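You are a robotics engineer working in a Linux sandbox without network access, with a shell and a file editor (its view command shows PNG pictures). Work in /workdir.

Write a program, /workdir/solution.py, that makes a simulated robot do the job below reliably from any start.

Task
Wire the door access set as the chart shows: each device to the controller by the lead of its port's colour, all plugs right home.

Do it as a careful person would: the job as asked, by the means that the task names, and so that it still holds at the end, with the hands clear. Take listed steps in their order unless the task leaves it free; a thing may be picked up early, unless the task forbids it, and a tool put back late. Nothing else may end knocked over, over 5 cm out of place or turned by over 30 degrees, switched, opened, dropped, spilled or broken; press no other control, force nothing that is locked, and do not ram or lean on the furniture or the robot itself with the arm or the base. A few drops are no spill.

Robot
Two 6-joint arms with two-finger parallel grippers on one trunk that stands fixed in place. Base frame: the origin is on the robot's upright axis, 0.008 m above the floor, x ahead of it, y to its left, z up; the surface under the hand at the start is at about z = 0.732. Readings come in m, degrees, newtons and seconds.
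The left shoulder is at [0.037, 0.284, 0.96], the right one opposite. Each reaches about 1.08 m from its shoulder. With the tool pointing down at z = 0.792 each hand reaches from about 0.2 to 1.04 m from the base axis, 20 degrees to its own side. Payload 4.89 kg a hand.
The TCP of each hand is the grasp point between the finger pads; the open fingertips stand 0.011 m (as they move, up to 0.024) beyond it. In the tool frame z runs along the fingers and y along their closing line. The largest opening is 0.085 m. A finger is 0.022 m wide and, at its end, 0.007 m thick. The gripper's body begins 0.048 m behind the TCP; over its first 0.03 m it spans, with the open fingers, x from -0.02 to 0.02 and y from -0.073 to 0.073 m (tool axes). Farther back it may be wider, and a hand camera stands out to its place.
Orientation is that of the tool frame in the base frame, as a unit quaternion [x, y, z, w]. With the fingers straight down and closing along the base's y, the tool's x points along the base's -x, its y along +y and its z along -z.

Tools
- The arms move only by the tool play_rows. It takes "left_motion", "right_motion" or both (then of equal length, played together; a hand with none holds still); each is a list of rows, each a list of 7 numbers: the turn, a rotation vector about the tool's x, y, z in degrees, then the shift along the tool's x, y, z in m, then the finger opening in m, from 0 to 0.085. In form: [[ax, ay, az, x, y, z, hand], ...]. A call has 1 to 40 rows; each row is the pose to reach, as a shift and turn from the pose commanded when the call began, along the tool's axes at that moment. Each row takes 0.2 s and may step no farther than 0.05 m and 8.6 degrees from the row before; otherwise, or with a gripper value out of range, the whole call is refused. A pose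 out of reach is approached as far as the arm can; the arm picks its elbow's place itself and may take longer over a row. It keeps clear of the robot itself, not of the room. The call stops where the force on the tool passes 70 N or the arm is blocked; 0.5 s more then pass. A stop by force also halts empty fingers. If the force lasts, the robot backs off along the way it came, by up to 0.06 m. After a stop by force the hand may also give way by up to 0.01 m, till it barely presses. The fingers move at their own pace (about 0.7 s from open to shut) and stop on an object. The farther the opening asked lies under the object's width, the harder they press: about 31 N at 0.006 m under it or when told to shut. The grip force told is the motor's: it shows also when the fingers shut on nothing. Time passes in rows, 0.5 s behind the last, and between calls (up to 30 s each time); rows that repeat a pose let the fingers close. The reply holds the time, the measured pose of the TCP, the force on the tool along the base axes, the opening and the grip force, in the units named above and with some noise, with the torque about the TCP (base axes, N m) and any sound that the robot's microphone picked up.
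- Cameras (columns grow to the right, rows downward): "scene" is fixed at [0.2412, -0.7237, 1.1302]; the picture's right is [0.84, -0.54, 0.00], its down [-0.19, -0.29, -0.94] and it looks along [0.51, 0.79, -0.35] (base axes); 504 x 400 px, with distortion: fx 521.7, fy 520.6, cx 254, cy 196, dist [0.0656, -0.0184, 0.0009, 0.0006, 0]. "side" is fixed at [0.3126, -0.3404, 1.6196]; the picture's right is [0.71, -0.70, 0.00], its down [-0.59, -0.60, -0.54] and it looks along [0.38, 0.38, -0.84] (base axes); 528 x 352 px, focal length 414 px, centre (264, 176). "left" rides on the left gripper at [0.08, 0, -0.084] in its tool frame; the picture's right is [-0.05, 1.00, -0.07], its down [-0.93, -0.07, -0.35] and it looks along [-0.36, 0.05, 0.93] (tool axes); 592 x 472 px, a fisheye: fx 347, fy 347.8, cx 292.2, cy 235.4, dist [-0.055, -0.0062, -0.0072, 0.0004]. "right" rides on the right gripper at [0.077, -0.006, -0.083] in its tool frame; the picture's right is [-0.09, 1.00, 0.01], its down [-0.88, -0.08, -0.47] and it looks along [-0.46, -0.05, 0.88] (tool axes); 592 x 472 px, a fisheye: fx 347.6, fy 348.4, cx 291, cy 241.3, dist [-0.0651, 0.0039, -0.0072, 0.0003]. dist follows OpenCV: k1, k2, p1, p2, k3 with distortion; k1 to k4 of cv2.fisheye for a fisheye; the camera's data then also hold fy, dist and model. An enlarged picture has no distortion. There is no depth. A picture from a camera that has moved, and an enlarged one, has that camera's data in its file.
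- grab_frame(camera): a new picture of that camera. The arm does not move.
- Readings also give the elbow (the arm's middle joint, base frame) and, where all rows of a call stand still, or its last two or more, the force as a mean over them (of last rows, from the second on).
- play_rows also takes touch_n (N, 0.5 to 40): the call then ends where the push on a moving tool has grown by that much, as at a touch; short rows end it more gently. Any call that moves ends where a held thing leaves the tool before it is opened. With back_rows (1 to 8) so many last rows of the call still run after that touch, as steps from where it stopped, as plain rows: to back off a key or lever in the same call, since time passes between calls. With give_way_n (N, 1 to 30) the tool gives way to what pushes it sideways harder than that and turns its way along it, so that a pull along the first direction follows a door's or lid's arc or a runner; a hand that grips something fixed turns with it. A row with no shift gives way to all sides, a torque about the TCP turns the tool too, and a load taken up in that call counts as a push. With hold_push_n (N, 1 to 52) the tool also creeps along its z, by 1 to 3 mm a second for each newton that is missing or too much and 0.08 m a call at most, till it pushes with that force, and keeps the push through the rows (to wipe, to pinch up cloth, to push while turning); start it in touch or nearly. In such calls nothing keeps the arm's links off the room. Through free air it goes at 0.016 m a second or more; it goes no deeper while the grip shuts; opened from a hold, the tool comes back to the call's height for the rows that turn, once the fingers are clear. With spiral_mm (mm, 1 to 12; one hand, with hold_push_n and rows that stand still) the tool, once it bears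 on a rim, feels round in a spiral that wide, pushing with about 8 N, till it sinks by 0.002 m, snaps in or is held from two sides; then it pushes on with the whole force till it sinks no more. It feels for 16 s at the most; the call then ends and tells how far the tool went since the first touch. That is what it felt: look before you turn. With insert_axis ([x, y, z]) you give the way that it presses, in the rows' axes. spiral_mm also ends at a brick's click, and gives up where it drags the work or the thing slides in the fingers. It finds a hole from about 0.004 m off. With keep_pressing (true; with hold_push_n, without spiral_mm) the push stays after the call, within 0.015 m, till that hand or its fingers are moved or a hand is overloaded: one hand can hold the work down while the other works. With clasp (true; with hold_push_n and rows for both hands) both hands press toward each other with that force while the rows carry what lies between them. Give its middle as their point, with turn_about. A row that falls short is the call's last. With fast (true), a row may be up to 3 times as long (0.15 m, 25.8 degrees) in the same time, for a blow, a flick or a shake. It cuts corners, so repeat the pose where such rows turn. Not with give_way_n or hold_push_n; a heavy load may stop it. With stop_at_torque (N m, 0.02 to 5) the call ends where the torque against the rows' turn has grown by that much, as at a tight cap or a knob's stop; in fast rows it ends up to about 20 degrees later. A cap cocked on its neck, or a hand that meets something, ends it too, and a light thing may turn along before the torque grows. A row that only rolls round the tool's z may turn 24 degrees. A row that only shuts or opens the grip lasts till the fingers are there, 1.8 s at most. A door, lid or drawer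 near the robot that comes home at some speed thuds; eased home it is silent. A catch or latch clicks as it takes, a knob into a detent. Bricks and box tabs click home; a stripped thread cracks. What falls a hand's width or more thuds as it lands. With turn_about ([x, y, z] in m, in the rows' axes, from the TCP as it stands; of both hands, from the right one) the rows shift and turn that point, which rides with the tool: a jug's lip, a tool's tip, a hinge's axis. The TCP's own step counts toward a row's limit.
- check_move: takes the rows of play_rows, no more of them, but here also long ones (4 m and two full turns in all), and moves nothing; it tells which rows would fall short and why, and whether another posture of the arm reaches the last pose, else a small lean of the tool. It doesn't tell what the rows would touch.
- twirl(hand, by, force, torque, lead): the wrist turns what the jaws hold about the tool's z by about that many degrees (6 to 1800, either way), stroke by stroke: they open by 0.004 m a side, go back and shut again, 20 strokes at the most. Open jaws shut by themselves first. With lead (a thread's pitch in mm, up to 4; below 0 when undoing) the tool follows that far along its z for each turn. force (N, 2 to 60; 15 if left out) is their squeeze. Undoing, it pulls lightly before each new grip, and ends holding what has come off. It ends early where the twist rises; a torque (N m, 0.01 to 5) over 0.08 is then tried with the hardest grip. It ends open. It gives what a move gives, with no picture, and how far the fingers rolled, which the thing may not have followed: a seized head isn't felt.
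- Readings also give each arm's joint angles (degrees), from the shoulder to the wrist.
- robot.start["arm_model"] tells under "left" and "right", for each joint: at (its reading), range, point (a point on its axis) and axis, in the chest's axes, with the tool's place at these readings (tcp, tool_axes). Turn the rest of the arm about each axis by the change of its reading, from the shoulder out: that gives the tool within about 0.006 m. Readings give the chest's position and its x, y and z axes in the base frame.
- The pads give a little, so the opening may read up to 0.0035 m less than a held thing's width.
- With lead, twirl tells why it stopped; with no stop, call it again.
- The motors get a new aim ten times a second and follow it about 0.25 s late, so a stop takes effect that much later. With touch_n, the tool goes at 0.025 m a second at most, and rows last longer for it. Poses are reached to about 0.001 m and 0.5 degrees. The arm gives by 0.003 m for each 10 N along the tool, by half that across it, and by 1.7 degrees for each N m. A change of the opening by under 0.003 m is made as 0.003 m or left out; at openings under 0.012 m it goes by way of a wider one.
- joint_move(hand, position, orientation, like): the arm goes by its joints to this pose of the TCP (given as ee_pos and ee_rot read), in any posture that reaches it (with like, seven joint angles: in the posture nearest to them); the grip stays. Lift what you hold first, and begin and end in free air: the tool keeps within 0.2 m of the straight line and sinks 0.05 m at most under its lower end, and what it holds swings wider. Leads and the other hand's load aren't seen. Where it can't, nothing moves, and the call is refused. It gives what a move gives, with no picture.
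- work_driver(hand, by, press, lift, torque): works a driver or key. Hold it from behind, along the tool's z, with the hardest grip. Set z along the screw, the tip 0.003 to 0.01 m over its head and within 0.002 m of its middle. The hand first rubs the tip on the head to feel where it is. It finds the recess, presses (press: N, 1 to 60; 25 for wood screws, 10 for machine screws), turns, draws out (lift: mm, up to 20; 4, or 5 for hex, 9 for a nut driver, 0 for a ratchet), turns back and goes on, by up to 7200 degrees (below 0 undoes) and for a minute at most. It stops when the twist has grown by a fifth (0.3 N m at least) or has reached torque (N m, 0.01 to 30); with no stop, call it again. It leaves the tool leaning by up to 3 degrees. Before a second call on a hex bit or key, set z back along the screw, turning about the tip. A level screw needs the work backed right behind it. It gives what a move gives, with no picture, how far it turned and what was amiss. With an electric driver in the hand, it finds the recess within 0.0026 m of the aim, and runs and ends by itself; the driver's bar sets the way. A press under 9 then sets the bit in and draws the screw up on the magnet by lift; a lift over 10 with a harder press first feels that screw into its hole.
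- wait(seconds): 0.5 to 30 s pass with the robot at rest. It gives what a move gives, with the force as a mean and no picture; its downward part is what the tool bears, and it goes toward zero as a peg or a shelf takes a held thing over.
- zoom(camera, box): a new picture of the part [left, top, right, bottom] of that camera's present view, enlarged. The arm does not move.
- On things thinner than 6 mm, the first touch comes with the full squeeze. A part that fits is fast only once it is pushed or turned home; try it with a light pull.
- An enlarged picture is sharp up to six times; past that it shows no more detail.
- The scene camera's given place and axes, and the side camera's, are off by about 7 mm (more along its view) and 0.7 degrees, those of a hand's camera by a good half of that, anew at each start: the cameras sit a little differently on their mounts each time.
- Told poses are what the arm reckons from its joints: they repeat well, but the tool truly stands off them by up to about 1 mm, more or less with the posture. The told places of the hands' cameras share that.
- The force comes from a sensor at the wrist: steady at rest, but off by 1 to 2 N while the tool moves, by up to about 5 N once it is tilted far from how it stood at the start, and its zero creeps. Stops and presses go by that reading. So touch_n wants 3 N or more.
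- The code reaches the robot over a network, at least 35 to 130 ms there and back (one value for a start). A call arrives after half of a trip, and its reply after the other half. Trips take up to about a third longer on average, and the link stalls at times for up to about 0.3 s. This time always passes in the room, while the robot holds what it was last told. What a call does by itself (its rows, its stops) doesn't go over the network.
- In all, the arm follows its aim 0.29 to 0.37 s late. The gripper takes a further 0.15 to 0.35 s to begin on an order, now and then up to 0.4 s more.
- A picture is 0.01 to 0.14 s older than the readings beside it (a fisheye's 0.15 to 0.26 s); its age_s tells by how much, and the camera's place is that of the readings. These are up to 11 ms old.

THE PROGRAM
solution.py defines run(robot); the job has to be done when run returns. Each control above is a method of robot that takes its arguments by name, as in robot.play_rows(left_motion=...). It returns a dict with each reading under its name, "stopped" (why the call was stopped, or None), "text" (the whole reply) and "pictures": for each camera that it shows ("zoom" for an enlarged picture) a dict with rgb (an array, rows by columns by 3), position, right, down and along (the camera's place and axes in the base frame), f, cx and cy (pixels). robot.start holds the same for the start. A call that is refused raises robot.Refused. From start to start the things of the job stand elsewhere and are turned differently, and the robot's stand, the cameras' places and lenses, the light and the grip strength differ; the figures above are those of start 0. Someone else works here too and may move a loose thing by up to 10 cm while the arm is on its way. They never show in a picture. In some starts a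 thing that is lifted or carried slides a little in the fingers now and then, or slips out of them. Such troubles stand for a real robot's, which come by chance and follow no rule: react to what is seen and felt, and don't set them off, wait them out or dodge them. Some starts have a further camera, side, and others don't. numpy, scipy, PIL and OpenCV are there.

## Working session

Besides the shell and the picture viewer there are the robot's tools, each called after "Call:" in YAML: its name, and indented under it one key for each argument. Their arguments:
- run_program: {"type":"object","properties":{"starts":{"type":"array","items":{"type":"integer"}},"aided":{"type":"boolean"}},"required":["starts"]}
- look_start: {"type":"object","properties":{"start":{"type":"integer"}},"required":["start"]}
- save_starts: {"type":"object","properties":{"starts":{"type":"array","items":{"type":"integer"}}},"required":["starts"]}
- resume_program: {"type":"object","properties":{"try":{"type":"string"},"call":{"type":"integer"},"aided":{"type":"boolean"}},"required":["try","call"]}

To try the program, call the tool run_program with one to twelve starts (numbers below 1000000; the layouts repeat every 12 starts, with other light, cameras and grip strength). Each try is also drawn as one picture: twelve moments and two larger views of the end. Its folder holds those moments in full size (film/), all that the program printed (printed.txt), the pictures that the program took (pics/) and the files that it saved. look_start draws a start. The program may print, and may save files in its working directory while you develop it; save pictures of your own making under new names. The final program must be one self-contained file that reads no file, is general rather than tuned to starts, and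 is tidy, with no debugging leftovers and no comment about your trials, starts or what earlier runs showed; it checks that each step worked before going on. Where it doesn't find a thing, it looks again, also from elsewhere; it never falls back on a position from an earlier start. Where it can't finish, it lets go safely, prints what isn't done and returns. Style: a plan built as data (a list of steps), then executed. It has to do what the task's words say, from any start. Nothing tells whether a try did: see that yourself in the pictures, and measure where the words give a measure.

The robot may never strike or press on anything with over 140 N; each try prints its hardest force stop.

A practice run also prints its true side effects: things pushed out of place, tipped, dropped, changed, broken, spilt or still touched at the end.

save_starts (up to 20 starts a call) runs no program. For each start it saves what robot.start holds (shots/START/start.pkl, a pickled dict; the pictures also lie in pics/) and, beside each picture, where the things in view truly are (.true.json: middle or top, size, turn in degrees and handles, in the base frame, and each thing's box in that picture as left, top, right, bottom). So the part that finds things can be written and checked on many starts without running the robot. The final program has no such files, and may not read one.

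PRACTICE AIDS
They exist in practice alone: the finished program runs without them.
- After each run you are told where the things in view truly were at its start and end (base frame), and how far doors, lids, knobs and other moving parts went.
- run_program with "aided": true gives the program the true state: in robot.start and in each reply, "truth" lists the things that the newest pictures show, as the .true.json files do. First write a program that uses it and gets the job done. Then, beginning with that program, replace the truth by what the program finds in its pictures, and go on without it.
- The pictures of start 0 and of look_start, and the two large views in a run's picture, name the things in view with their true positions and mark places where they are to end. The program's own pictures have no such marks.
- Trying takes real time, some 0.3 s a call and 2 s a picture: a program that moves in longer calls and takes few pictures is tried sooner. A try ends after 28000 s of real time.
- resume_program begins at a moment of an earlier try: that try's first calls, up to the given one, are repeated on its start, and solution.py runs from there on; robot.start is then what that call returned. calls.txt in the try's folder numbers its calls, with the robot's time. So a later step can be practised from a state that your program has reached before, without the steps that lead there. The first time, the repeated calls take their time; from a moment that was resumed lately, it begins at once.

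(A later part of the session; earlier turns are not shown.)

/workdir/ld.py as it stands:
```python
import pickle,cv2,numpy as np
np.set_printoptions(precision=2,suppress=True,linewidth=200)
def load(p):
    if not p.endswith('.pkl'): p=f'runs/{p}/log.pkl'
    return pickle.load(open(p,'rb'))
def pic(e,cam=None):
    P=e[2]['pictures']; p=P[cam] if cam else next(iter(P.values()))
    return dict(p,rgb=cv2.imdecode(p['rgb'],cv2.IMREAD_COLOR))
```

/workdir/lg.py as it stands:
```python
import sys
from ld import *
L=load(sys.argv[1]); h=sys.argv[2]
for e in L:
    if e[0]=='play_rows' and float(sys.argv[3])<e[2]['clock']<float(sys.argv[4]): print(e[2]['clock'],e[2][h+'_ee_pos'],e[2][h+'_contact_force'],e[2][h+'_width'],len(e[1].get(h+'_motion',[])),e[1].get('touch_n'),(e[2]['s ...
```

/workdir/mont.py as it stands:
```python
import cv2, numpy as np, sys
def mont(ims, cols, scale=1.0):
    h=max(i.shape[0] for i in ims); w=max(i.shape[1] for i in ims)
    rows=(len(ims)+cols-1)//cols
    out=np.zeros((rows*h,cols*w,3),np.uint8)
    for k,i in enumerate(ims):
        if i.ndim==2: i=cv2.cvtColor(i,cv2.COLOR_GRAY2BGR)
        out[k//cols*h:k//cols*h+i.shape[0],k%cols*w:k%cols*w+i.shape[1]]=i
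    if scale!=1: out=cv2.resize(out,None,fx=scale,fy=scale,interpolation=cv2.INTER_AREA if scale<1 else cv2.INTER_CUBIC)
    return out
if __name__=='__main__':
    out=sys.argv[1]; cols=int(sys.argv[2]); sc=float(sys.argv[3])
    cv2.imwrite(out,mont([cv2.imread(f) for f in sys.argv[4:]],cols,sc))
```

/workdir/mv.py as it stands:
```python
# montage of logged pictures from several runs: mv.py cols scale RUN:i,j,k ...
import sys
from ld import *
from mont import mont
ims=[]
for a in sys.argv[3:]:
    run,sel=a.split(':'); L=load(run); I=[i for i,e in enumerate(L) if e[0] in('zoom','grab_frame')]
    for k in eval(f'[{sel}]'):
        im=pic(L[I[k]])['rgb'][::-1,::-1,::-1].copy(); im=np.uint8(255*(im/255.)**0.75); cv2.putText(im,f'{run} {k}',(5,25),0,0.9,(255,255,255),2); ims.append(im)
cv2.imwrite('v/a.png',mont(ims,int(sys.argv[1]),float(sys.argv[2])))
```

```bash
cd /workdir && grep -E "choose|TROUBLE" runs/021_start975143/notes.txt | cut -c1-130 | head -40; echo; tail -62 runs/021_start975143/notes.txt | grep -v "choose\|loose" | cut -c1-150; python3 sv.py 3 021_start975143:[0,7,8,9,10,11,12,14,-1]
```

```text
37 p27 choose green port of the controller right to_port False at [ 0.74 -0.27] yaw 60 bury 2.8 tangle 1.5 first 0.2
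72 p32 choose orange port of the device right to_port True at [ 0.738 -0.094] yaw 6 bury 0.5 tangle 1.0 first 0.2
121 p38 choose green port of the controller right to_port False at [ 0.73  -0.179] yaw 36 bury 3.0 tangle 1.5 first 0.2
167 p47 choose orange port of the controller right to_port True at [ 0.673 -0.023] yaw 120 bury 2.0 tangle 5.1 first 0.6
213 p53 choose yellow port of the device right to_port True at [ 0.813 -0.063] yaw 0 bury 0.0 tangle 2.8 first 0.3
259 p59 choose yellow port of the controller right to_port True at [0.834 0.039] yaw 24 bury 1.6 tangle 1.2 first 0.2
304 p65 choose blue port of the controller left to_port True at [0.82  0.264] yaw 24 bury 1.0 tangle 0.6 first 0.2
352 p71 choose blue port of the device left to_port True at [0.795 0.284] yaw 54 bury 0.0 tangle 0.6 first 0.2
396 p77 choose red port of the device left to_port True at [0.797 0.08 ] yaw 12 bury 0.0 tangle 0.0 first 0.2
444 p83 choose red port of the controller left to_port True at [ 0.831 -0.018] yaw -54 bury 0.0 tangle 0.0 first 0.4
480 p88 choose red port of the controller left to_port True at [0.821 0.037] yaw -6 bury 0.0 tangle 0.0 first 1.9
500 p91 TROUBLE the fingers met something beside the plug
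510 p93 choose red port of the controller left to_port True at [0.82  0.028] yaw -12 bury 0.0 tangle 0.0 first 1.9
528 p95 TROUBLE the lead is caught
543 p97 choose red port of the controller left to_port True at [0.821 0.038] yaw -6 bury 0.0 tangle 0.0 first 1.9
563 p100 TROUBLE the fingers met something beside the plug
573 p102 choose green port of the device right to_port True at [ 0.769 -0.298] yaw -30 bury 0.0 tangle 0.0 first 2.0
634 p108 choose green port of the controller right to_port True at [ 0.736 -0.023] yaw 54 bury 1.2 tangle 0.0 first 2.1
695 p114 choose red port of the controller left to_port True at [0.822 0.026] yaw -12 bury 0.0 tangle 0.0 first 4.0
715 p117 TROUBLE the fingers met something beside the plug
725 p119 choose red port of the controller left to_port True at [0.828 0.015] yaw 0 bury 0.0 tangle 0.0 first 6.6
743 p121 TROUBLE the lead is caught
758 p123 choose red port of the controller left to_port True at [0.825 0.031] yaw -6 bury 0.0 tangle 0.0 first 7.9
779 p126 TROUBLE the fingers met something beside the plug
790 p128 choose red port of the controller left to_port True at [0.828 0.02 ] yaw -12 bury 0.0 tangle 0.0 first 9.9
813 p131 TROUBLE the fingers do not hold the plug alone
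837 p139 choose red port of the controller left to_port True at [0.829 0.012] yaw -18 bury 0.0 tangle 0.0 first 11.9
857 p141 TROUBLE the lead is caught
872 p143 choose red port of the controller left to_port True at [0.828 0.027] yaw -6 bury 0.0 tangle 0.0 first 13.9

702 p116 examine q 0.90 z 1.7 ypr [-13.4, 5.5, -1.5]
702 p116 grip sweep cost 3.5 at [-1.4, 0.2, -6.5] open 22.4 lean 0.28 entry [-12.1, 7.0, 0.0] tip True to_port True
706 p117 approach q 0.88 moved [0.1, -0.4, -0.5] z 1.2 ypr [-13.4, 5.6, -0.7]
715 p117 down off [-1.3, 1.1, 7.8] F [0.7 2.  0.5] w 22.1
715 p117 TROUBLE the fingers met something beside the plug
732 p121 examine q 0.95 z 1.0 ypr [-22.3, 3.8, -0.5]
732 p121 grip cable cost 5.3 at [-71.8, -2.9, -12.2] open 18.0 lean 0.2 entry [0.0, 0.0, 0.0] tip True to_port False
740 p121 down off [0.5, -0.1, 0.5] F [ 0.1  0.2 -0.2] w 18.0
741 p121 shut w 3.2 F [ 0.1  0.4 -0.4] held [-71.5, -4.4, 33.1] grip 33.8
741 p121 drawout by [-43.3, 33.2, -1.0]
743 p121 carry w 3.2 F [ 4.7 -0.5  0.7] stopped in row 2 (left hand): the force on the tool changed 
743 p121 TROUBLE the lead is caught
766 p125 examine q 0.92 z 1.5 ypr [-10.4, 4.2, -0.8]
766 p125 grip sweep cost 3.4 at [-1.5, 0.1, -6.3] open 22.2 lean 0.36 entry [-12.1, 7.0, 0.0] tip True to_port True
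770 p126 approach q 0.89 moved [0.1, -0.4, -0.2] z 1.3 ypr [-10.5, 4.5, -0.3]
779 p126 down off [-2.7, 1.4, 7.6] F [0.8 2.6 0.8] w 21.6
779 p126 TROUBLE the fingers met something beside the plug
797 p130 examine q 0.95 z 1.2 ypr [-14.6, 5.7, -2.1]
797 p130 grip sweep cost 4.1 at [-7.3, 0.3, -7.1] open 22.5 lean 0.36 entry [-12.1, 7.0, 0.0] tip True to_port True
802 p131 approach q 0.88 moved [-0.1, 0.0, 0.4] z 1.6 ypr [-14.6, 5.3, -0.8]
811 p131 down off [-1.5, 0.9, 4.9] F [1.  2.2 1. ] w 23.6
813 p131 shut w 0.0 F [-0.3  1.9  2.4] held [-8.0, -0.2, 30.3] grip 27.1
813 p131 TROUBLE the fingers do not hold the plug alone
845 p141 examine q 0.98 z 1.1 ypr [-23.5, 3.4, -2.7]
845 p141 grip cable cost 5.3 at [-67.9, -2.2, -11.7] open 18.0 lean 0.2 entry [0.0, 0.0, 0.0] tip False to_port False
853 p141 down off [0.9, 0.3, 0.2] F [0.3 0.6 0. ] w 17.5
855 p141 shut w 3.2 F [ 0.5  0.8 -0.2] held [-67.4, -4.6, 32.3] grip 33.8
855 p141 drawout by [-43.9, 40.6, -1.1]
857 p141 carry w 3.2 F [4.4 0.2 1. ] stopped in row 2 (left hand): the force on the tool changed 
857 p141 TROUBLE the lead is caught
880 p145 examine q 0.87 z 1.0 ypr [-13.2, 4.3, -3.1]
880 p145 grip body cost 11.7 at [-1.5, 0.4, -6.6] open 26.7 lean 0.52 entry [0.0, 0.0, 0.0] tip True to_port True
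884 p146 approach q 0.83 moved [-0.0, -0.2, 0.2] z 1.2 ypr [-13.4, 5.1, -1.1]
888 p146 down off [-0.2, 0.0, 0.1] F [ 1.2  0.8 -0.2] w 26.8
890 p146 shut w 15.6 F [ 1.4  1.4 -0.6] held [-2.8, -0.0, 23.8] grip 33.3
894 p146 carry w 15.6 F [ 1.4  0.9 -1.6] 
898 p146 carry w 15.6 F [0.6 1.7 0.7] 
898 p147 hold q 0.85 by [0.1, -0.3, -0.1] [-0.0, -0.0, -0.0]
912 p147 push 9.5:2 6.7:7 5.0:10 1.6:13 -0.0:12! -0.3:17 -0.3:25 side [4. 4.] 
920 p147 STOP stopped in row 5 (left hand): the force on the tool passed its limit at 102 N (the readings are from after the stop); the commanded pose
922 p147 STOP stopped in row 3 (left hand): the force on the tool passed its limit at 101 N (the readings are from after the stop); the commanded pose
924 p147 STOP stopped in row 3 (left hand): the force on the tool passed its limit at 115 N (the readings are from after the stop); the commanded pose
926 p147 STOP stopped in row 3 (left hand): the force on the tool passed its limit at 115 N (the readings are from after the stop); the commanded pose
929 p147 STOP stopped in row 3 (left hand): the force on the tool passed its limit at 86 N (the readings are from after the stop); the commanded pose 
931 p147 STOP stopped in row 3 (left hand): the force on the tool passed its limit at 115 N (the readings are from after the stop); the commanded pose
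933 p147 STOP stopped in row 3 (left hand): the force on the tool passed its limit at 94 N (the readings are from after the stop); the commanded pose 
935 p147 STOP stopped in row 3 (left hand): the force on the tool passed its limit at 85 N (the readings are from after the stop); the commanded pose 
```

View /workdir/v/a.png

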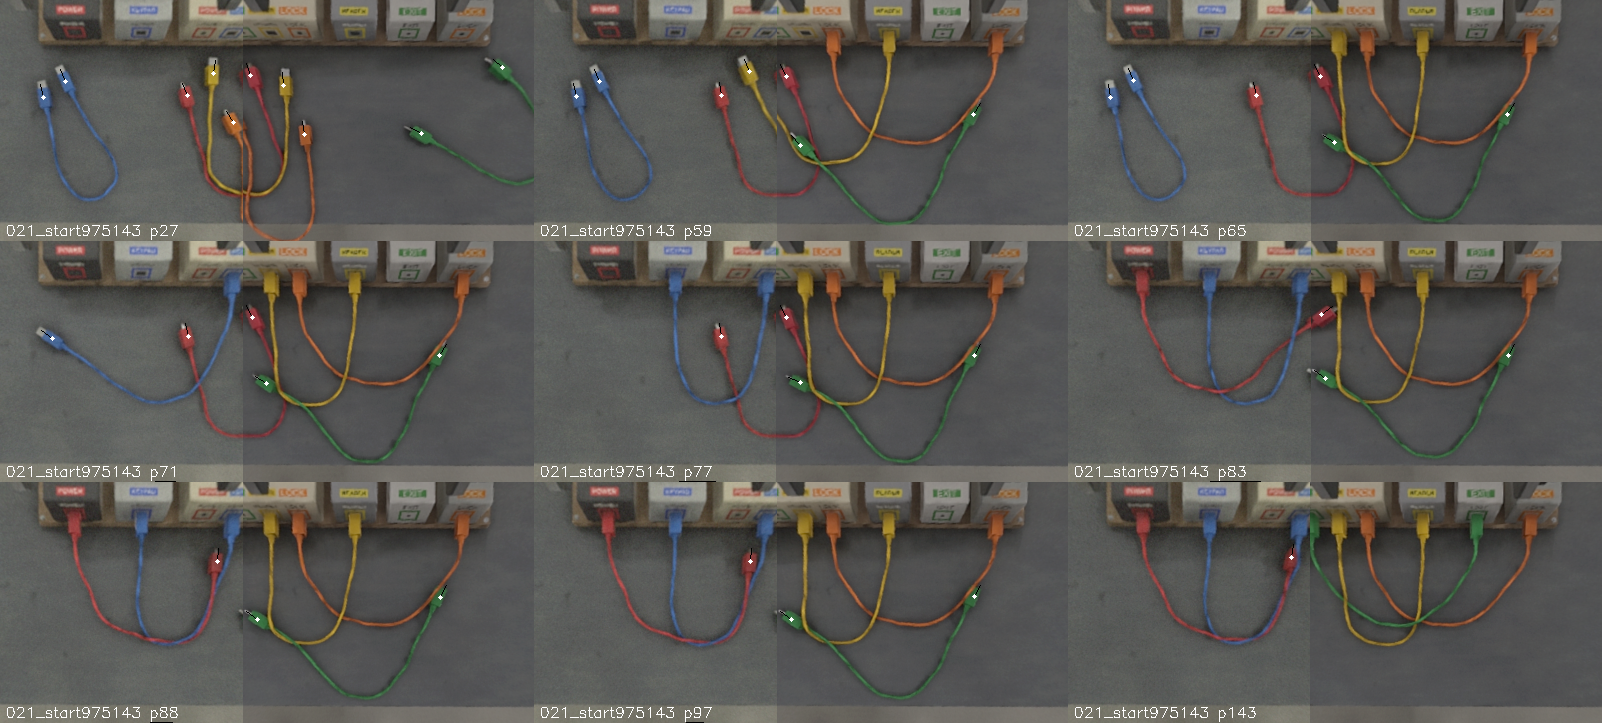

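```bash
cd /workdir && sed -n '/^444 /,/^563 /p' runs/021_start975143/notes.txt | grep -v "choose\|loose" | cut -c1-140; python3 lg.py 021_start975143 left 910 940;  python3 mv.py 4 0.5 021_start975143:84,86,90,91,144,145,146,147; ls runs/021_start975143/film
```

```text
452 p85 examine q 1.00 z 0.3 ypr [-53.4, -0.5, -3.4]
452 p85 grip body cost 1.7 at [-8.1, -1.2, -6.4] open 23.6 lean 0.0 entry [0.0, 0.0, 0.0] tip False to_port False
456 p86 approach q 0.96 moved [-0.3, -0.3, -0.1] z 0.2 ypr [-53.4, -0.4, -4.2]
460 p86 down off [-0.1, -0.1, 0.5] F [-0.5  0.1 -0.1] w 24.4
462 p86 shut w 15.6 F [-0.5  0.1 -0.1] held [-8.1, 1.7, 18.2] grip 34.2
465 p86 carry w 15.6 F [-0.4 -0.4 -1. ] 
465 p86 layout by [-29.4, 70.6, -55.7]
469 p86 carry w 16.1 F [-0.2 -0.8 -0.8] 
487 p90 examine q 0.91 z 1.3 ypr [-5.6, 4.9, 0.5]
487 p90 grip sweep cost 3.3 at [-1.5, -0.1, -6.3] open 22.1 lean 0.28 entry [-12.1, 7.0, 0.0] tip True to_port True
491 p91 approach q 0.91 moved [0.1, -0.3, -0.0] z 1.3 ypr [-5.8, 5.3, -0.0]
500 p91 down off [-2.5, 0.6, 9.9] F [0.6 2.5 1. ] w 21.6
500 p91 TROUBLE the fingers met something beside the plug
518 p95 examine q 0.89 z 1.7 ypr [-13.9, 5.3, -2.0]
518 p95 grip cable cost 5.7 at [-71.2, 0.4, -14.8] open 18.0 lean 0.2 entry [0.0, 0.0, 0.0] tip True to_port False
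525 p95 down off [-0.1, 0.2, -0.0] F [ 0.5  0.4 -0.5] w 18.0
526 p95 shut w 3.2 F [ 0.4  0.5 -0.3] held [-72.3, 0.1, 32.2] grip 33.7
526 p95 drawout by [-43.0, 28.6, -1.7]
528 p95 carry w 3.2 F [ 5.7 -0.2  0.9] stopped in row 2 (left hand): the force on the tool changed 
528 p95 TROUBLE the lead is caught
550 p99 examine q 0.90 z 1.7 ypr [-6.4, 5.8, 0.1]
550 p99 grip sweep cost 3.3 at [-1.4, -0.0, -6.3] open 22.0 lean 0.28 entry [-12.1, 7.0, 0.0] tip True to_port True
554 p100 approach q 0.91 moved [-0.0, -0.1, 0.0] z 1.7 ypr [-6.5, 6.2, -0.2]
563 p100 down off [-1.7, 0.6, 9.3] F [-0.3  2.3  2.4] w 21.6
910.8 [0.8505, 0.066, 0.7974] [-17.1, 4.9, 3.6] 0.0156 2 None 
912.1 [0.8505, 0.066, 0.7974] [-24.8, 6.1, 4.7] 0.0156 2 None 
913.4 [0.8504, 0.0661, 0.7972] [0.7, 1.5, 0.0] 0.0156 2 None 
915.1 [0.8501, 0.0662, 0.7981] [0.1, 1.9, -0.1] 0.0236 2 None 
917.0 [0.8152, 0.0656, 0.8461] [0.9, -0.5, -7.9] 0.024 5 None 
919.6 [0.851, 0.1287, 0.8322] [-8.2, -14.8, -13.2] 0.0856 8 None stopped in row 5 (left hand): the force on the tool passed its limit a
921.8 [0.8542, 0.1347, 0.8263] [-8.7, -17.4, -12.4] 0.0856 5 None stopped in row 3 (left hand): the force on the tool passed its limit a
924.2 [0.8562, 0.1368, 0.824] [-8.6, -18.7, -11.8] 0.0856 7 None stopped in row 3 (left hand): the force on the tool passed its limit a
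926.5 [0.8575, 0.1378, 0.8232] [-9.0, -19.3, -11.7] 0.0856 5 None stopped in row 3 (left hand): the force on the tool passed its limit a
928.8 [0.8583, 0.1383, 0.8225] [-9.0, -19.7, -11.4] 0.0856 7 None stopped in row 3 (left hand): the force on the tool passed its limit a
930.8 [0.86, 0.1414, 0.8237] [-9.4, -20.3, -11.5] 0.0856 5 None stopped in row 3 (left hand): the force on the tool passed its limit a
933.1 [0.8224, 0.1483, 0.8263] [2.8, -25.0, -14.2] 0.0856 13 None stopped in row 3 (left hand): the force on the tool passed its limit a
935.3 [0.8063, 0.1453, 0.8268] [9.6, -26.3, -15.6] 0.0856 13 None stopped in row 3 (left hand): the force on the tool passed its limit a
00_0s.png
01_31s.png
02_54s.png
03_103s.png
04_158s.png
05_232s.png
06_288s.png
07_400s.png
08_554s.png
09_722s.png
10_804s.png
11_935s.png
```

View /workdir/v/a.png

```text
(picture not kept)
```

View /workdir/runs/021_start975143/film.png

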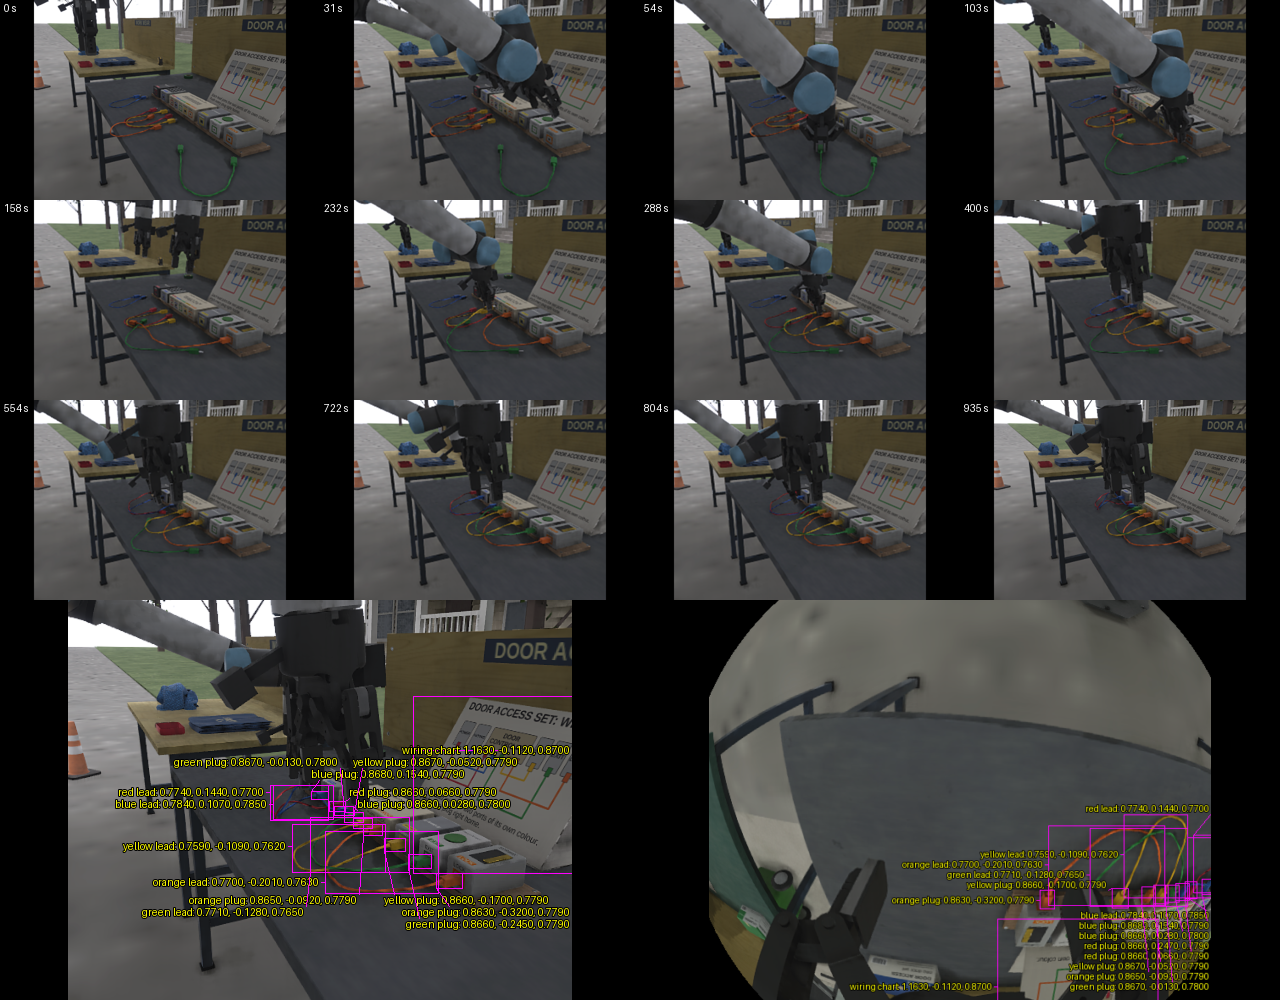

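```bash
cd /workdir && cat src/e_site.py
```

```text
# ---------------------------------------------------------------- the work place

PORT_HEIGHT = 0.034         # of the ports over the board's underside, at full scale
DEVICE_TOP = 0.032          # over the ports
# Length, half width and half height of the room before a port for its plug's body, boot and stiff cable end.
PLUGGED_ROOM = ((0.033, 0.01, 0.009), (0.044, 0.006, 0.006), (0.058, 0.004, 0.004))


class Board:
    """The devices on their board, as measured."""

    def __init__(self, ports, scale):
        self.ports, self.scale = ports, scale
        self.half = BODY_HALF * scale
        self.pose = Pose((ports[0].pose.at + ports[-1].pose.at) / 2, ports[0].pose.axes)
        self.half_length = np.linalg.norm(ports[0].pose.at - self.pose.at) + 0.06
        self.table_heights = [self.pose.at[2] - PORT_HEIGHT * scale] * 3

    @property
    def table(self):
        """Height of the table top, from the ports and from the plugs seen lying on it."""
        return float(np.median(self.table_heights))

    def distance(self, points):
        """How far points lie before the devices' faces."""
        return -self.pose.into(points)[..., 0]

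    def covers(self, points, margin):
        """Which points lie over the board or within a margin of it."""
        local = self.pose.into(points)
        return (local[..., 0] > -margin) & (abs(local[..., 1]) < self.half_length + margin)

    def is_hit_by(self, points):
        """Whether any of the points lies in a device or in a plug that sticks in its port."""
        hit = self.covers(points, 0.004) & (points[:, 2] < self.pose.at[2] + DEVICE_TOP)
        for port in self.ports:
            if port.filled:
                local = abs(port.pose.into(points))
                hit |= (local[:, None] < PLUGGED_ROOM).all(2).any(1)
        return bool(hit.any())

    def seat(self, port):
        """Pose of a plug that is right home in the port."""
        return Pose(port.pose.out([-self.half[0], 0.0, 0.0]), port.pose.axes)

    def footing(self, plug):
        """Level pose under a loose plug, as low as the fingertips should go."""
        bottom = plug.pose.at[2] - abs(plug.pose.axes[2, 1:]) @ self.half[1:]
        return Pose(np.r_[plug.pose.at[:2], max(self.table, bottom) + 0.0008], heading(plug.pose.yaw))

    def empty_ports(self, colour):
        return [port for port in self.ports if port.colour == colour and not port.filled]

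    def burial(self, port, points, with_cable=True):
        """How badly a plug in this port and its half of the lead's loop would cover plugs lying at these points."""
        x, y, _ = np.moveaxis(port.pose.into(points), -1, 0)
        cost = 5.0 * np.exp(-(np.minimum(x + 0.05, 0.0) ** 2 + y ** 2) / 0.033 ** 2)
        if with_cable:
            span = max((port.pose.into(other.pose.at)[1] for other in self.ports if other.colour == port.colour), key=abs)
            angles = np.linspace(0.0, np.pi / 2, 25)
            loop = np.hypot(x[..., None] + 0.04 + (0.17 - 0.25 * abs(span)) * np.sin(angles),
                            y[..., None] - span / 2 * (1 - np.cos(angles)))
            cost = cost + 3.0 * np.exp(-(loop.min(-1) / 0.022) ** 2)
        return cost


class Map:
    """The leads in one picture, laid on a level grid."""

    def __init__(self, view, palette, board, grid):
        self.view, self.grid, self.board = view, grid, board
        self.step = float(np.linalg.norm(grid[1, 0] - grid[0, 0]))
        self.origin = Pose(grid[0, 0], heading(yaw_of(grid[1, 0] - grid[0, 0])))
        self.rgb, self.seen = view.sample(grid, cv2.GaussianBlur(view.rgb, (0, 0), 0.7))
        bare = self.seen & ~board.covers(grid, 0.005)
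        self.masks = {colour: mask & bare for colour, mask in palette.masks(self.rgb).items()}

    def cells(self, points):
        """Rows and columns of points in the room."""
        return self.origin.into(points)[..., :2] / self.step

    def flattened(self, points):
        """Where points in the room appear on the grid's level."""
        eye = self.view.pose.at
        return eye + (points - eye) * (self.origin.at[2] - eye[2]) / (points[..., 2:] - eye[2])

    def values(self, image, points):
        return ndimage.map_coordinates(np.float32(image), np.moveaxis(self.cells(points), -1, 0), order=1)

    def covered(self, points):
        """Mask of the cells that the hull of these points hides."""
        hull = cv2.convexHull(np.int32(np.rint(self.cells(self.flattened(points))[:, ::-1] * 8)))
        return cv2.fillConvexPoly(np.zeros(self.seen.shape, np.uint8), hull, 1, shift=3) > 0

    def loose_plugs(self, colour):
        bridged = cv2.morphologyEx(np.uint8(self.masks[colour]), cv2.MORPH_CLOSE, disc(0.0035 / self.step)) > 0
        mask = bridged & ndimage.binary_closing(np.any(list(self.masks.values()), axis=0))
        for port in self.board.ports:
            if port.filled:
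                mask = mask & ~self.covered(port.pose.out(BOX * [0.018, 0.008, 0.007] - [0.018, 0, 0]))
        return spot_plugs(mask, self.grid, self.view.pose.at, colour)

    def crossings(self, colour):
        """The places at which each other lead lies across this one."""
        labels, _ = ndimage.label(self.masks[colour], np.ones((3, 3)))
        pieces = np.flatnonzero(np.bincount(labels.ravel()) * self.step ** 2 > 3e-5)[1:]
        gaps = sum(cv2.dilate(np.uint8(labels == piece), disc(0.008 / self.step)) for piece in pieces) > 1
        spots = {name: ndimage.label(ndimage.binary_dilation(gaps & mask, iterations=3))[0]
                 for name, mask in self.masks.items() if name != colour}
        return {name: [self.grid[part].mean((0, 1)) for part in ndimage.find_objects(labels)]
                for name, labels in spots.items()}

    def cable(self, plug, length=0.11, stride=0.004):
        """Level poses along the cable behind a plug, from its boot on; their x points to the plug."""
        ridge = cv2.GaussianBlur(np.float32(self.masks[plug.colour]), (0, 0), 0.002 / self.step)
        at, yaw = self.flattened(plug.pose.out([-self.board.half[0] - BOOT_LENGTH / 2, 0, 0])), plug.pose.yaw
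        bends, ahead = np.linspace(-0.4, 0.4, 17), np.array([1.0, 2.0, 3.0, 5.0])[:, None, None] * stride
        poses, hidden = [], 0
        for _ in range(int(length / stride)):
            ways = -np.c_[np.cos(yaw + bends), np.sin(yaw + bends), 0 * bends]
            best = np.argmax([0.4, 0.3, 0.2, 0.1] @ self.values(ridge, at + ways * ahead) - 0.3 * bends ** 2)
            at, yaw = at + ways[best] * stride, yaw + bends[best]
            hidden = hidden + 1 if self.values(ridge, at[None])[0] < 0.3 else 0
            if hidden > 7:
                break
            if not hidden:
                poses.append(Pose(at, heading(yaw)))
        return poses

    def obstacles(self, plug, others):
        """Masks of the cables and of the solid things round a plug."""
        half = self.board.half
        own = np.uint8(self.covered(plug.pose.out(BOX * (half + 0.0008 + self.step)))
                       | self.covered(plug.pose.out(BOX * [0.008, 0.0062, 0.004] - [half[0] + 0.008, 0, 0])))
        cable = [pose.at for pose in self.cable(plug)]
        if cable:
            cv2.polylines(own, [np.int32(np.rint(self.cells(cable)[:, ::-1]))], False, 1, round(0.009 / self.step))
        rest = [np.uint8(mask & ((own == 0) | (colour != plug.colour))) for colour, mask in self.masks.items()]
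        cables = cv2.morphologyEx(np.max(rest, axis=0), cv2.MORPH_OPEN, disc(0.001 / self.step)) > 0
        solids = np.any([cv2.morphologyEx(mask, cv2.MORPH_OPEN, disc(0.0055 / self.step)) for mask in rest], axis=0)
        for other in others:
            tip = TIP_LENGTH[other.colour] / 2
            solids |= self.covered(other.pose.out(BOX * (half - 0.001)))
            solids |= self.covered(other.pose.out(BOX * [tip, 0.006 if other.colour in FLAT_TIPS else 0.002, 0.002]
                                                  + [half[0] + tip, 0, 0]))
        return cables, solids


# ---------------------------------------------------------------- ways to grip a plug

def backed(pose, distance):
    """A tool pose, drawn back along the fingers."""
    return pose.shifted(-distance * pose.axes[:, 2])


def tips_at(point, yaw, lean):
    """Tool pose that has the fingertips' lowest edge on the level of a point and their middle over it."""
    return backed(Pose(point + FINGER_HALF * abs(np.sin(lean)) * UP, tool_axes(yaw, lean)), FINGER_TIP)


def gripper_points(opening):
    """Points that fill the fingers and their links, in the tool frame."""
    x, y, height = (part.ravel() for part in np.meshgrid((-1, 0, 1), np.linspace(-1, 1, 9), np.arange(0, 0.08, 0.005)))
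    wide = opening / 2 + np.interp(height, (0.0, 0.006, 0.02, 0.05, 0.094), (FINGER_THICKNESS, 0.012, 0.016, 0.034, 0.056))
    deep = np.where(height < 0.037, FINGER_HALF, np.where(abs(y) > 0.8, 0.0135, 0.02))
    return np.c_[x * deep, y * wide, FINGER_TIP - height]


@dataclass
class Grip:
    """A way to take hold of a plug."""
    kind: str                # "body"; "sweep": the body, after pushing a cable off it; "cable": behind its boot
    place: Pose              # level pose between the fingertips
    opening: float
    cost: float
    entry: tuple = (0.0, 0.0, 0.0)      # where the shut fingers come down for a sweep, from the place
    lean: float = 0.0
    cant: float = 0.0        # sideways lean, for a plug that lies on a corner

    @property
    def tool(self):
        clearance = (self.opening / 2 + FINGER_THICKNESS) * abs(np.sin(self.cant))
        return self.place.shifted(clearance * UP).rolled(self.cant) * tips_at(np.zeros(3), 0.0, self.lean)

    @property
    def sweep(self):
        """Tool poses with the fingertips just higher than the plug: at the entry and over the place."""
        over = backed(self.tool, 2 * BODY_HALF[2] + 0.0007)
        return over.shifted(self.place.axes @ self.entry), over

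    def fits(self, board):
        if self.kind == "sweep" and board.is_hit_by(self.sweep[0].out(gripper_points(0.0))):
            return False
        return not board.is_hit_by(self.tool.out(gripper_points(self.opening)))


def grips_of(plug, ground, cables):
    board = ground.board
    level = board.footing(plug)
    width = 2 * abs(level.axes[:, 1] @ plug.pose.axes) @ BODY_HALF
    gaps, cant = (0.0018, 0.003, 0.005), 0.3 * np.sign(plug.cant) * (abs(plug.cant) > 0.4)
    grips = [Grip("body", level.nudged([-back, (left - right) / 2, 0, 0, 0, 0]), width + left + right,
                  150 * abs(back - 0.002) + 0.001 / left + 0.001 / right, cant=cant)
             for back in (0.0, 0.002, 0.005, 0.008, 0.011) for left in gaps for right in gaps]
    grips += [Grip("sweep", level.nudged([-back, 0, 0, 0, 0, 0]), width + 0.006,
                   3.0 + 100 * back + 40 * radius + 0.5 * np.cos(angle),
                   (radius * np.cos(angle), radius * np.sin(angle), 0.0))
              for back in (0.002, 0.008) for radius in (0.014, 0.022, 0.032) for angle in np.radians(range(0, 360, 30))]
    cable = ground.cable(plug)
    crossed = [ground.values(cables, np.linspace(a.at, b.at, 4)).max() > 0.5 for a, b in zip(cable, cable[1:])]
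    for index, pose in enumerate(cable[1:-2], 1):
        place = Pose(np.r_[pose.at[:2], board.table + 0.0005], pose.axes)
        cost = (3.2 + 20 * np.linalg.norm(pose.at - plug.pose.at) + 1.5 * any(crossed[index:])
                + 100 * max(0.0, board.distance(pose.at) - 0.23))
        grips += [Grip("cable", place, opening, cost + 0.012 / opening) for opening in (0.013, 0.018)]
    return grips


def rated_grips(plug, ground, obstacles):
    """The grips of a plug, each with the cost of what the fingers would land on or shut in."""
    cables, solids = np.float32(obstacles)
    images = cables, solids, cv2.GaussianBlur(cables + 2 * solids, (0, 0), 0.002 / ground.step) + ~ground.seen

    def footprint(place, opening):
        x, y = np.meshgrid(np.linspace(-1, 1, 23) * FINGER_HALF, np.linspace(-1, 1, 41) * (opening / 2 + FINGER_THICKNESS))
        points = ground.flattened(place.out(np.stack([x, y, 0 * x + BODY_HALF[2]], -1)))
        return *(ground.values(image, points) for image in images), abs(y) < opening / 2 - 0.001

    def cost(grip):
        cable, solid, doubt, inside = footprint(grip.place, grip.opening)
        if grip.kind == "sweep":
            return 0.8 * solid.sum() + 0.04 * footprint(grip.place.nudged([*grip.entry, 0, 0, 0]), 0.0)[2].sum()
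        return 0.8 * solid.sum() + 0.12 * cable[inside].sum() + min(2.5, 0.03 * cable[~inside].sum() + 0.02 * doubt.sum())

    return [replace(grip, cost=grip.cost + cost(grip)) for grip in grips_of(plug, ground, cables)]
```

```bash
cd /workdir && ls -l --time-style=full-iso runs/021_start281777 | cut -c24-; python3 - <<'E'
import glob,os,cv2,numpy as np
from mont import mont
fs=sorted(glob.glob('runs/021_start281777/pics/*.png'),key=lambda f:int(os.path.basename(f).split('_')[0]))
R=[f for f in fs if 'right' in f][1:]; print(len(fs),len(R),[os.path.basename(f) for f in fs[-8:]])
ims=[]
for f in [R[i] for i in (0,1,2,3,4,5,6,7,9,11,-2,-1)]+fs[-6:-4]+fs[-2:]:
    i=cv2.imread(f)[::-1,::-1]
    i=i[60:380,80:480] if 'right' in f else cv2.resize(i,(320,320),interpolation=cv2.INTER_AREA)
    i=np.uint8(255*(i/255.)**.7).copy(); cv2.putText(i,os.path.basename(f)[:-4],(4,310),0,.5,(255,255,255),1); ims.append(i)
cv2.imwrite('v/a.png',mont(ims,4))
E
sed -n 16,112p src/f_job.py; sed -n 1,42p src/d_arm.py
```

```text
t    6799 1970-01-01 00:00:00.000000000 +0000 calls.txt
t    4096 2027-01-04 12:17:22.803595243 +0000 film
t 1388119 1970-01-01 00:00:00.000000000 +0000 film.png
t   12288 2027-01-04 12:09:17.783574785 +0000 pics
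t     430 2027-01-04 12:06:01.335566500 +0000 printed.txt
t   89275 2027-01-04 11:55:00.291882011 +0000 solution.py
114 18 ['338_zoom.png', '340_zoom.png', '342_zoom.png', '351_zoom.png', '370_left.png', '371_right.png', '373_zoom.png', '375_zoom.png']
MOST_MOVES = 30
SEARCH_HEIGHT = 0.775       # at which the cameras aim while searching, a little over the table

# Rounds of places from which to search for the ports: left y, right y (both outwards), x, z.
SEARCHES = (((0.04, 0.28, 0.74, 0.9), (0.16, 0.16, 0.74, 0.93), (0.28, 0.04, 0.74, 0.9)),
            ((0.38, 0.1, 0.76, 0.9), (0.22, 0.22, 0.76, 0.88), (0.1, 0.38, 0.76, 0.9)),
            ((0.0, 0.33, 0.7, 0.92), (0.19, 0.19, 0.7, 0.9), (0.33, 0.0, 0.7, 0.92)))
# Views for measuring the ports: place in the row for the left and the right hand, yaw, lean, distance, roll.
PORT_VIEWS = ((0.5, 6, 0.0, 0.45, 0.2, 0.0), (0, 4, 0.0, 0.45, 0.2, 0.0),
              (0.5, 8.5, 0.5, 0.6, 0.2, 0.0), (1.5, 7.5, 0.0, 0.5, 0.22, 0.4),
              (1, 8, 0.0, 0.2, 0.24, 0.0), (1.5, 7.5, 0.0, 0.5, 0.22, -0.4),
              (1, 8, -0.5, 0.6, 0.22, 0.0), (1.5, 7.5, 0.0, 0.8, 0.27, 0.0),
              (5, 9, 0.0, 0.45, 0.2, 0.0), (3, 8.5, 0.0, 0.45, 0.2, 0.0))
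# Places from which to look for loose plugs: distance before the board, left y, right y (both outwards), height.
LOOKOUTS = ((0.17, 0.19, 0.19, 0.33), (0.27, 0.3, 0.05, 0.3), (0.27, 0.05, 0.3, 0.3),
            (0.2, 0.42, 0.42, 0.36), (0.1, 0.16, 0.16, 0.28))


class Trouble(Exception):
    """A step did not work."""


class Snag(Trouble):
    """A lead holds the hand back."""


@dataclass
class Move:
    """One plug's way to its port, or to a better place on the table."""
    plug: Plug
    port: Port
    to_port: bool = True
    arm: Arm = None
    grip: Grip = None
    tip_covered: bool = False
    held: Pose = None        # the plug's pose in the tool frame
    twist: float = 0.0       # how far its body is rolled from that pose
    shots: list = field(default_factory=list)


def best_order(before, first, leads):
    """The first of some moves in their cheapest order.

    before[i, j] is the cost of making move i before move j, first[i] that of making it now;
    every step at which a lead is only half plugged in costs too.
    """
    @functools.lru_cache(maxsize=None)
    def cheapest(left):
        half_done = sum(sum(leads[i] == lead for i in left) == 1 for lead in set(leads))
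        return half_done + min((starting_with(i, left) for i in left), default=0.0)

    def starting_with(i, left):
        return sum(before[i, j] for j in left) + cheapest(left - {i})

    every = frozenset(range(len(first)))
    return min(every, key=lambda i: first[i] + starting_with(i, every))


class Job:
    """What is known of the set so far, and all that the arms do to it."""

    def __init__(self, robot):
        self.robot = robot
        self.arms = [Arm(robot, hand) for hand in HANDS]
        self.palettes = {}
        self.searches, self.sightings = itertools.cycle(SEARCHES), []
        self.ports, self.board = [], None
        self.maps, self.loose = [], []
        self.failures, self.cleared, self.moves_left = Counter(), set(), MOST_MOVES

    # ------------------------------------------------------------ looking

    @staticmethod
    def parking(arm):
        return Pose(np.array([0.6, 0.45 * SIDE[arm.hand], 1.0]), tool_axes(0.0, 0.1))

    def bring(self, arm, pose):
        """Takes one hand to a pose in free air and the other one out of its way."""
        if together({other: pose if other is arm else self.parking(other) for other in self.arms}):
            arm.go(pose, rest=1)
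        if np.linalg.norm(arm.pose.at - pose.at) > 0.03:
            raise Trouble(f"the {arm.hand} hand did not get there")

    def view_from_above(self, arm, pose, slant, radius, behind=0.0):
        choices = [arm.viewpoint(pose.at, yaw, lean, 0.2, max(slant, lean - 0.05) - lean)
                   for yaw in (np.clip(pose.yaw, -1.4, 1.4), 0.0) for lean in (0.0, 0.1, 0.2, 0.3, 0.4)]
        self.bring(arm, max(choices, key=lambda choice: min(arm.spare_reach(choice), SPARE_REACH)))
        return arm.look_at(pose.out([-behind, 0, 0]), radius)

    def shot(self, view, colour):
        return self.palettes[view.hand].shot(view, colour)

    def find_ports(self):
        """Searches the table's far side for the ports, each time from other places."""
        for *sideways, x, z in next(self.searches):
            together({arm: Pose(np.array([x, y * SIDE[arm.hand], z]), tool_axes(0.0, 0.6))
                      for arm, y in zip(self.arms, sideways)})

# ---------------------------------------------------------------- the arms

OPEN = 0.085
MOST_ROWS = 40
MOST_TURN = 0.14            # in one row


def swing(start, end):
    """The turn from one tool pose to another, the way round that does not wind up the wrist."""
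    short = Rotation.from_matrix(start.axes.T @ end.axes).as_rotvec()
    first, last = (wrap(yaw_of(pose.axes[:, 1]) - np.pi / 2) for pose in (start, end))
    return short - 2 * np.pi * unit(short) * (abs(last - first) > np.pi and np.linalg.norm(short) > 0.5)


def row_count(start, end, step):
    rows = max(np.linalg.norm(end.at - start.at) / step, np.linalg.norm(swing(start, end)) / MOST_TURN)
    return max(1, int(np.ceil(rows)))


def between(start, end, count):
    whole_turn = swing(start, end)
    return [Pose(start.at + (end.at - start.at) * share, start.axes @ turn(whole_turn * share))
            for share in np.arange(1, count + 1) / count]


def together(targets, rest=3):
    """Moves open, empty hands at once, each in a straight line; targets maps the arms to their poses."""
    count = max(row_count(arm.aim, target, 0.045) for arm, target in targets.items())
    paths = {arm: between(arm.aim, target, count) + [target] * rest for arm, target in targets.items()}
    for first in range(0, count + rest, MOST_ROWS):
        rows = {}
        for arm, path in paths.items():
            arm.asked_width = OPEN
            rows.update(arm.rows(path[first:first + MOST_ROWS]))
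        reply = arm.robot.play_rows(**rows)
        for arm, path in paths.items():
            arm.arrive(reply, path[:first + MOST_ROWS][-1])
        if reply["stopped"]:
            return reply["stopped"]
    return None
```

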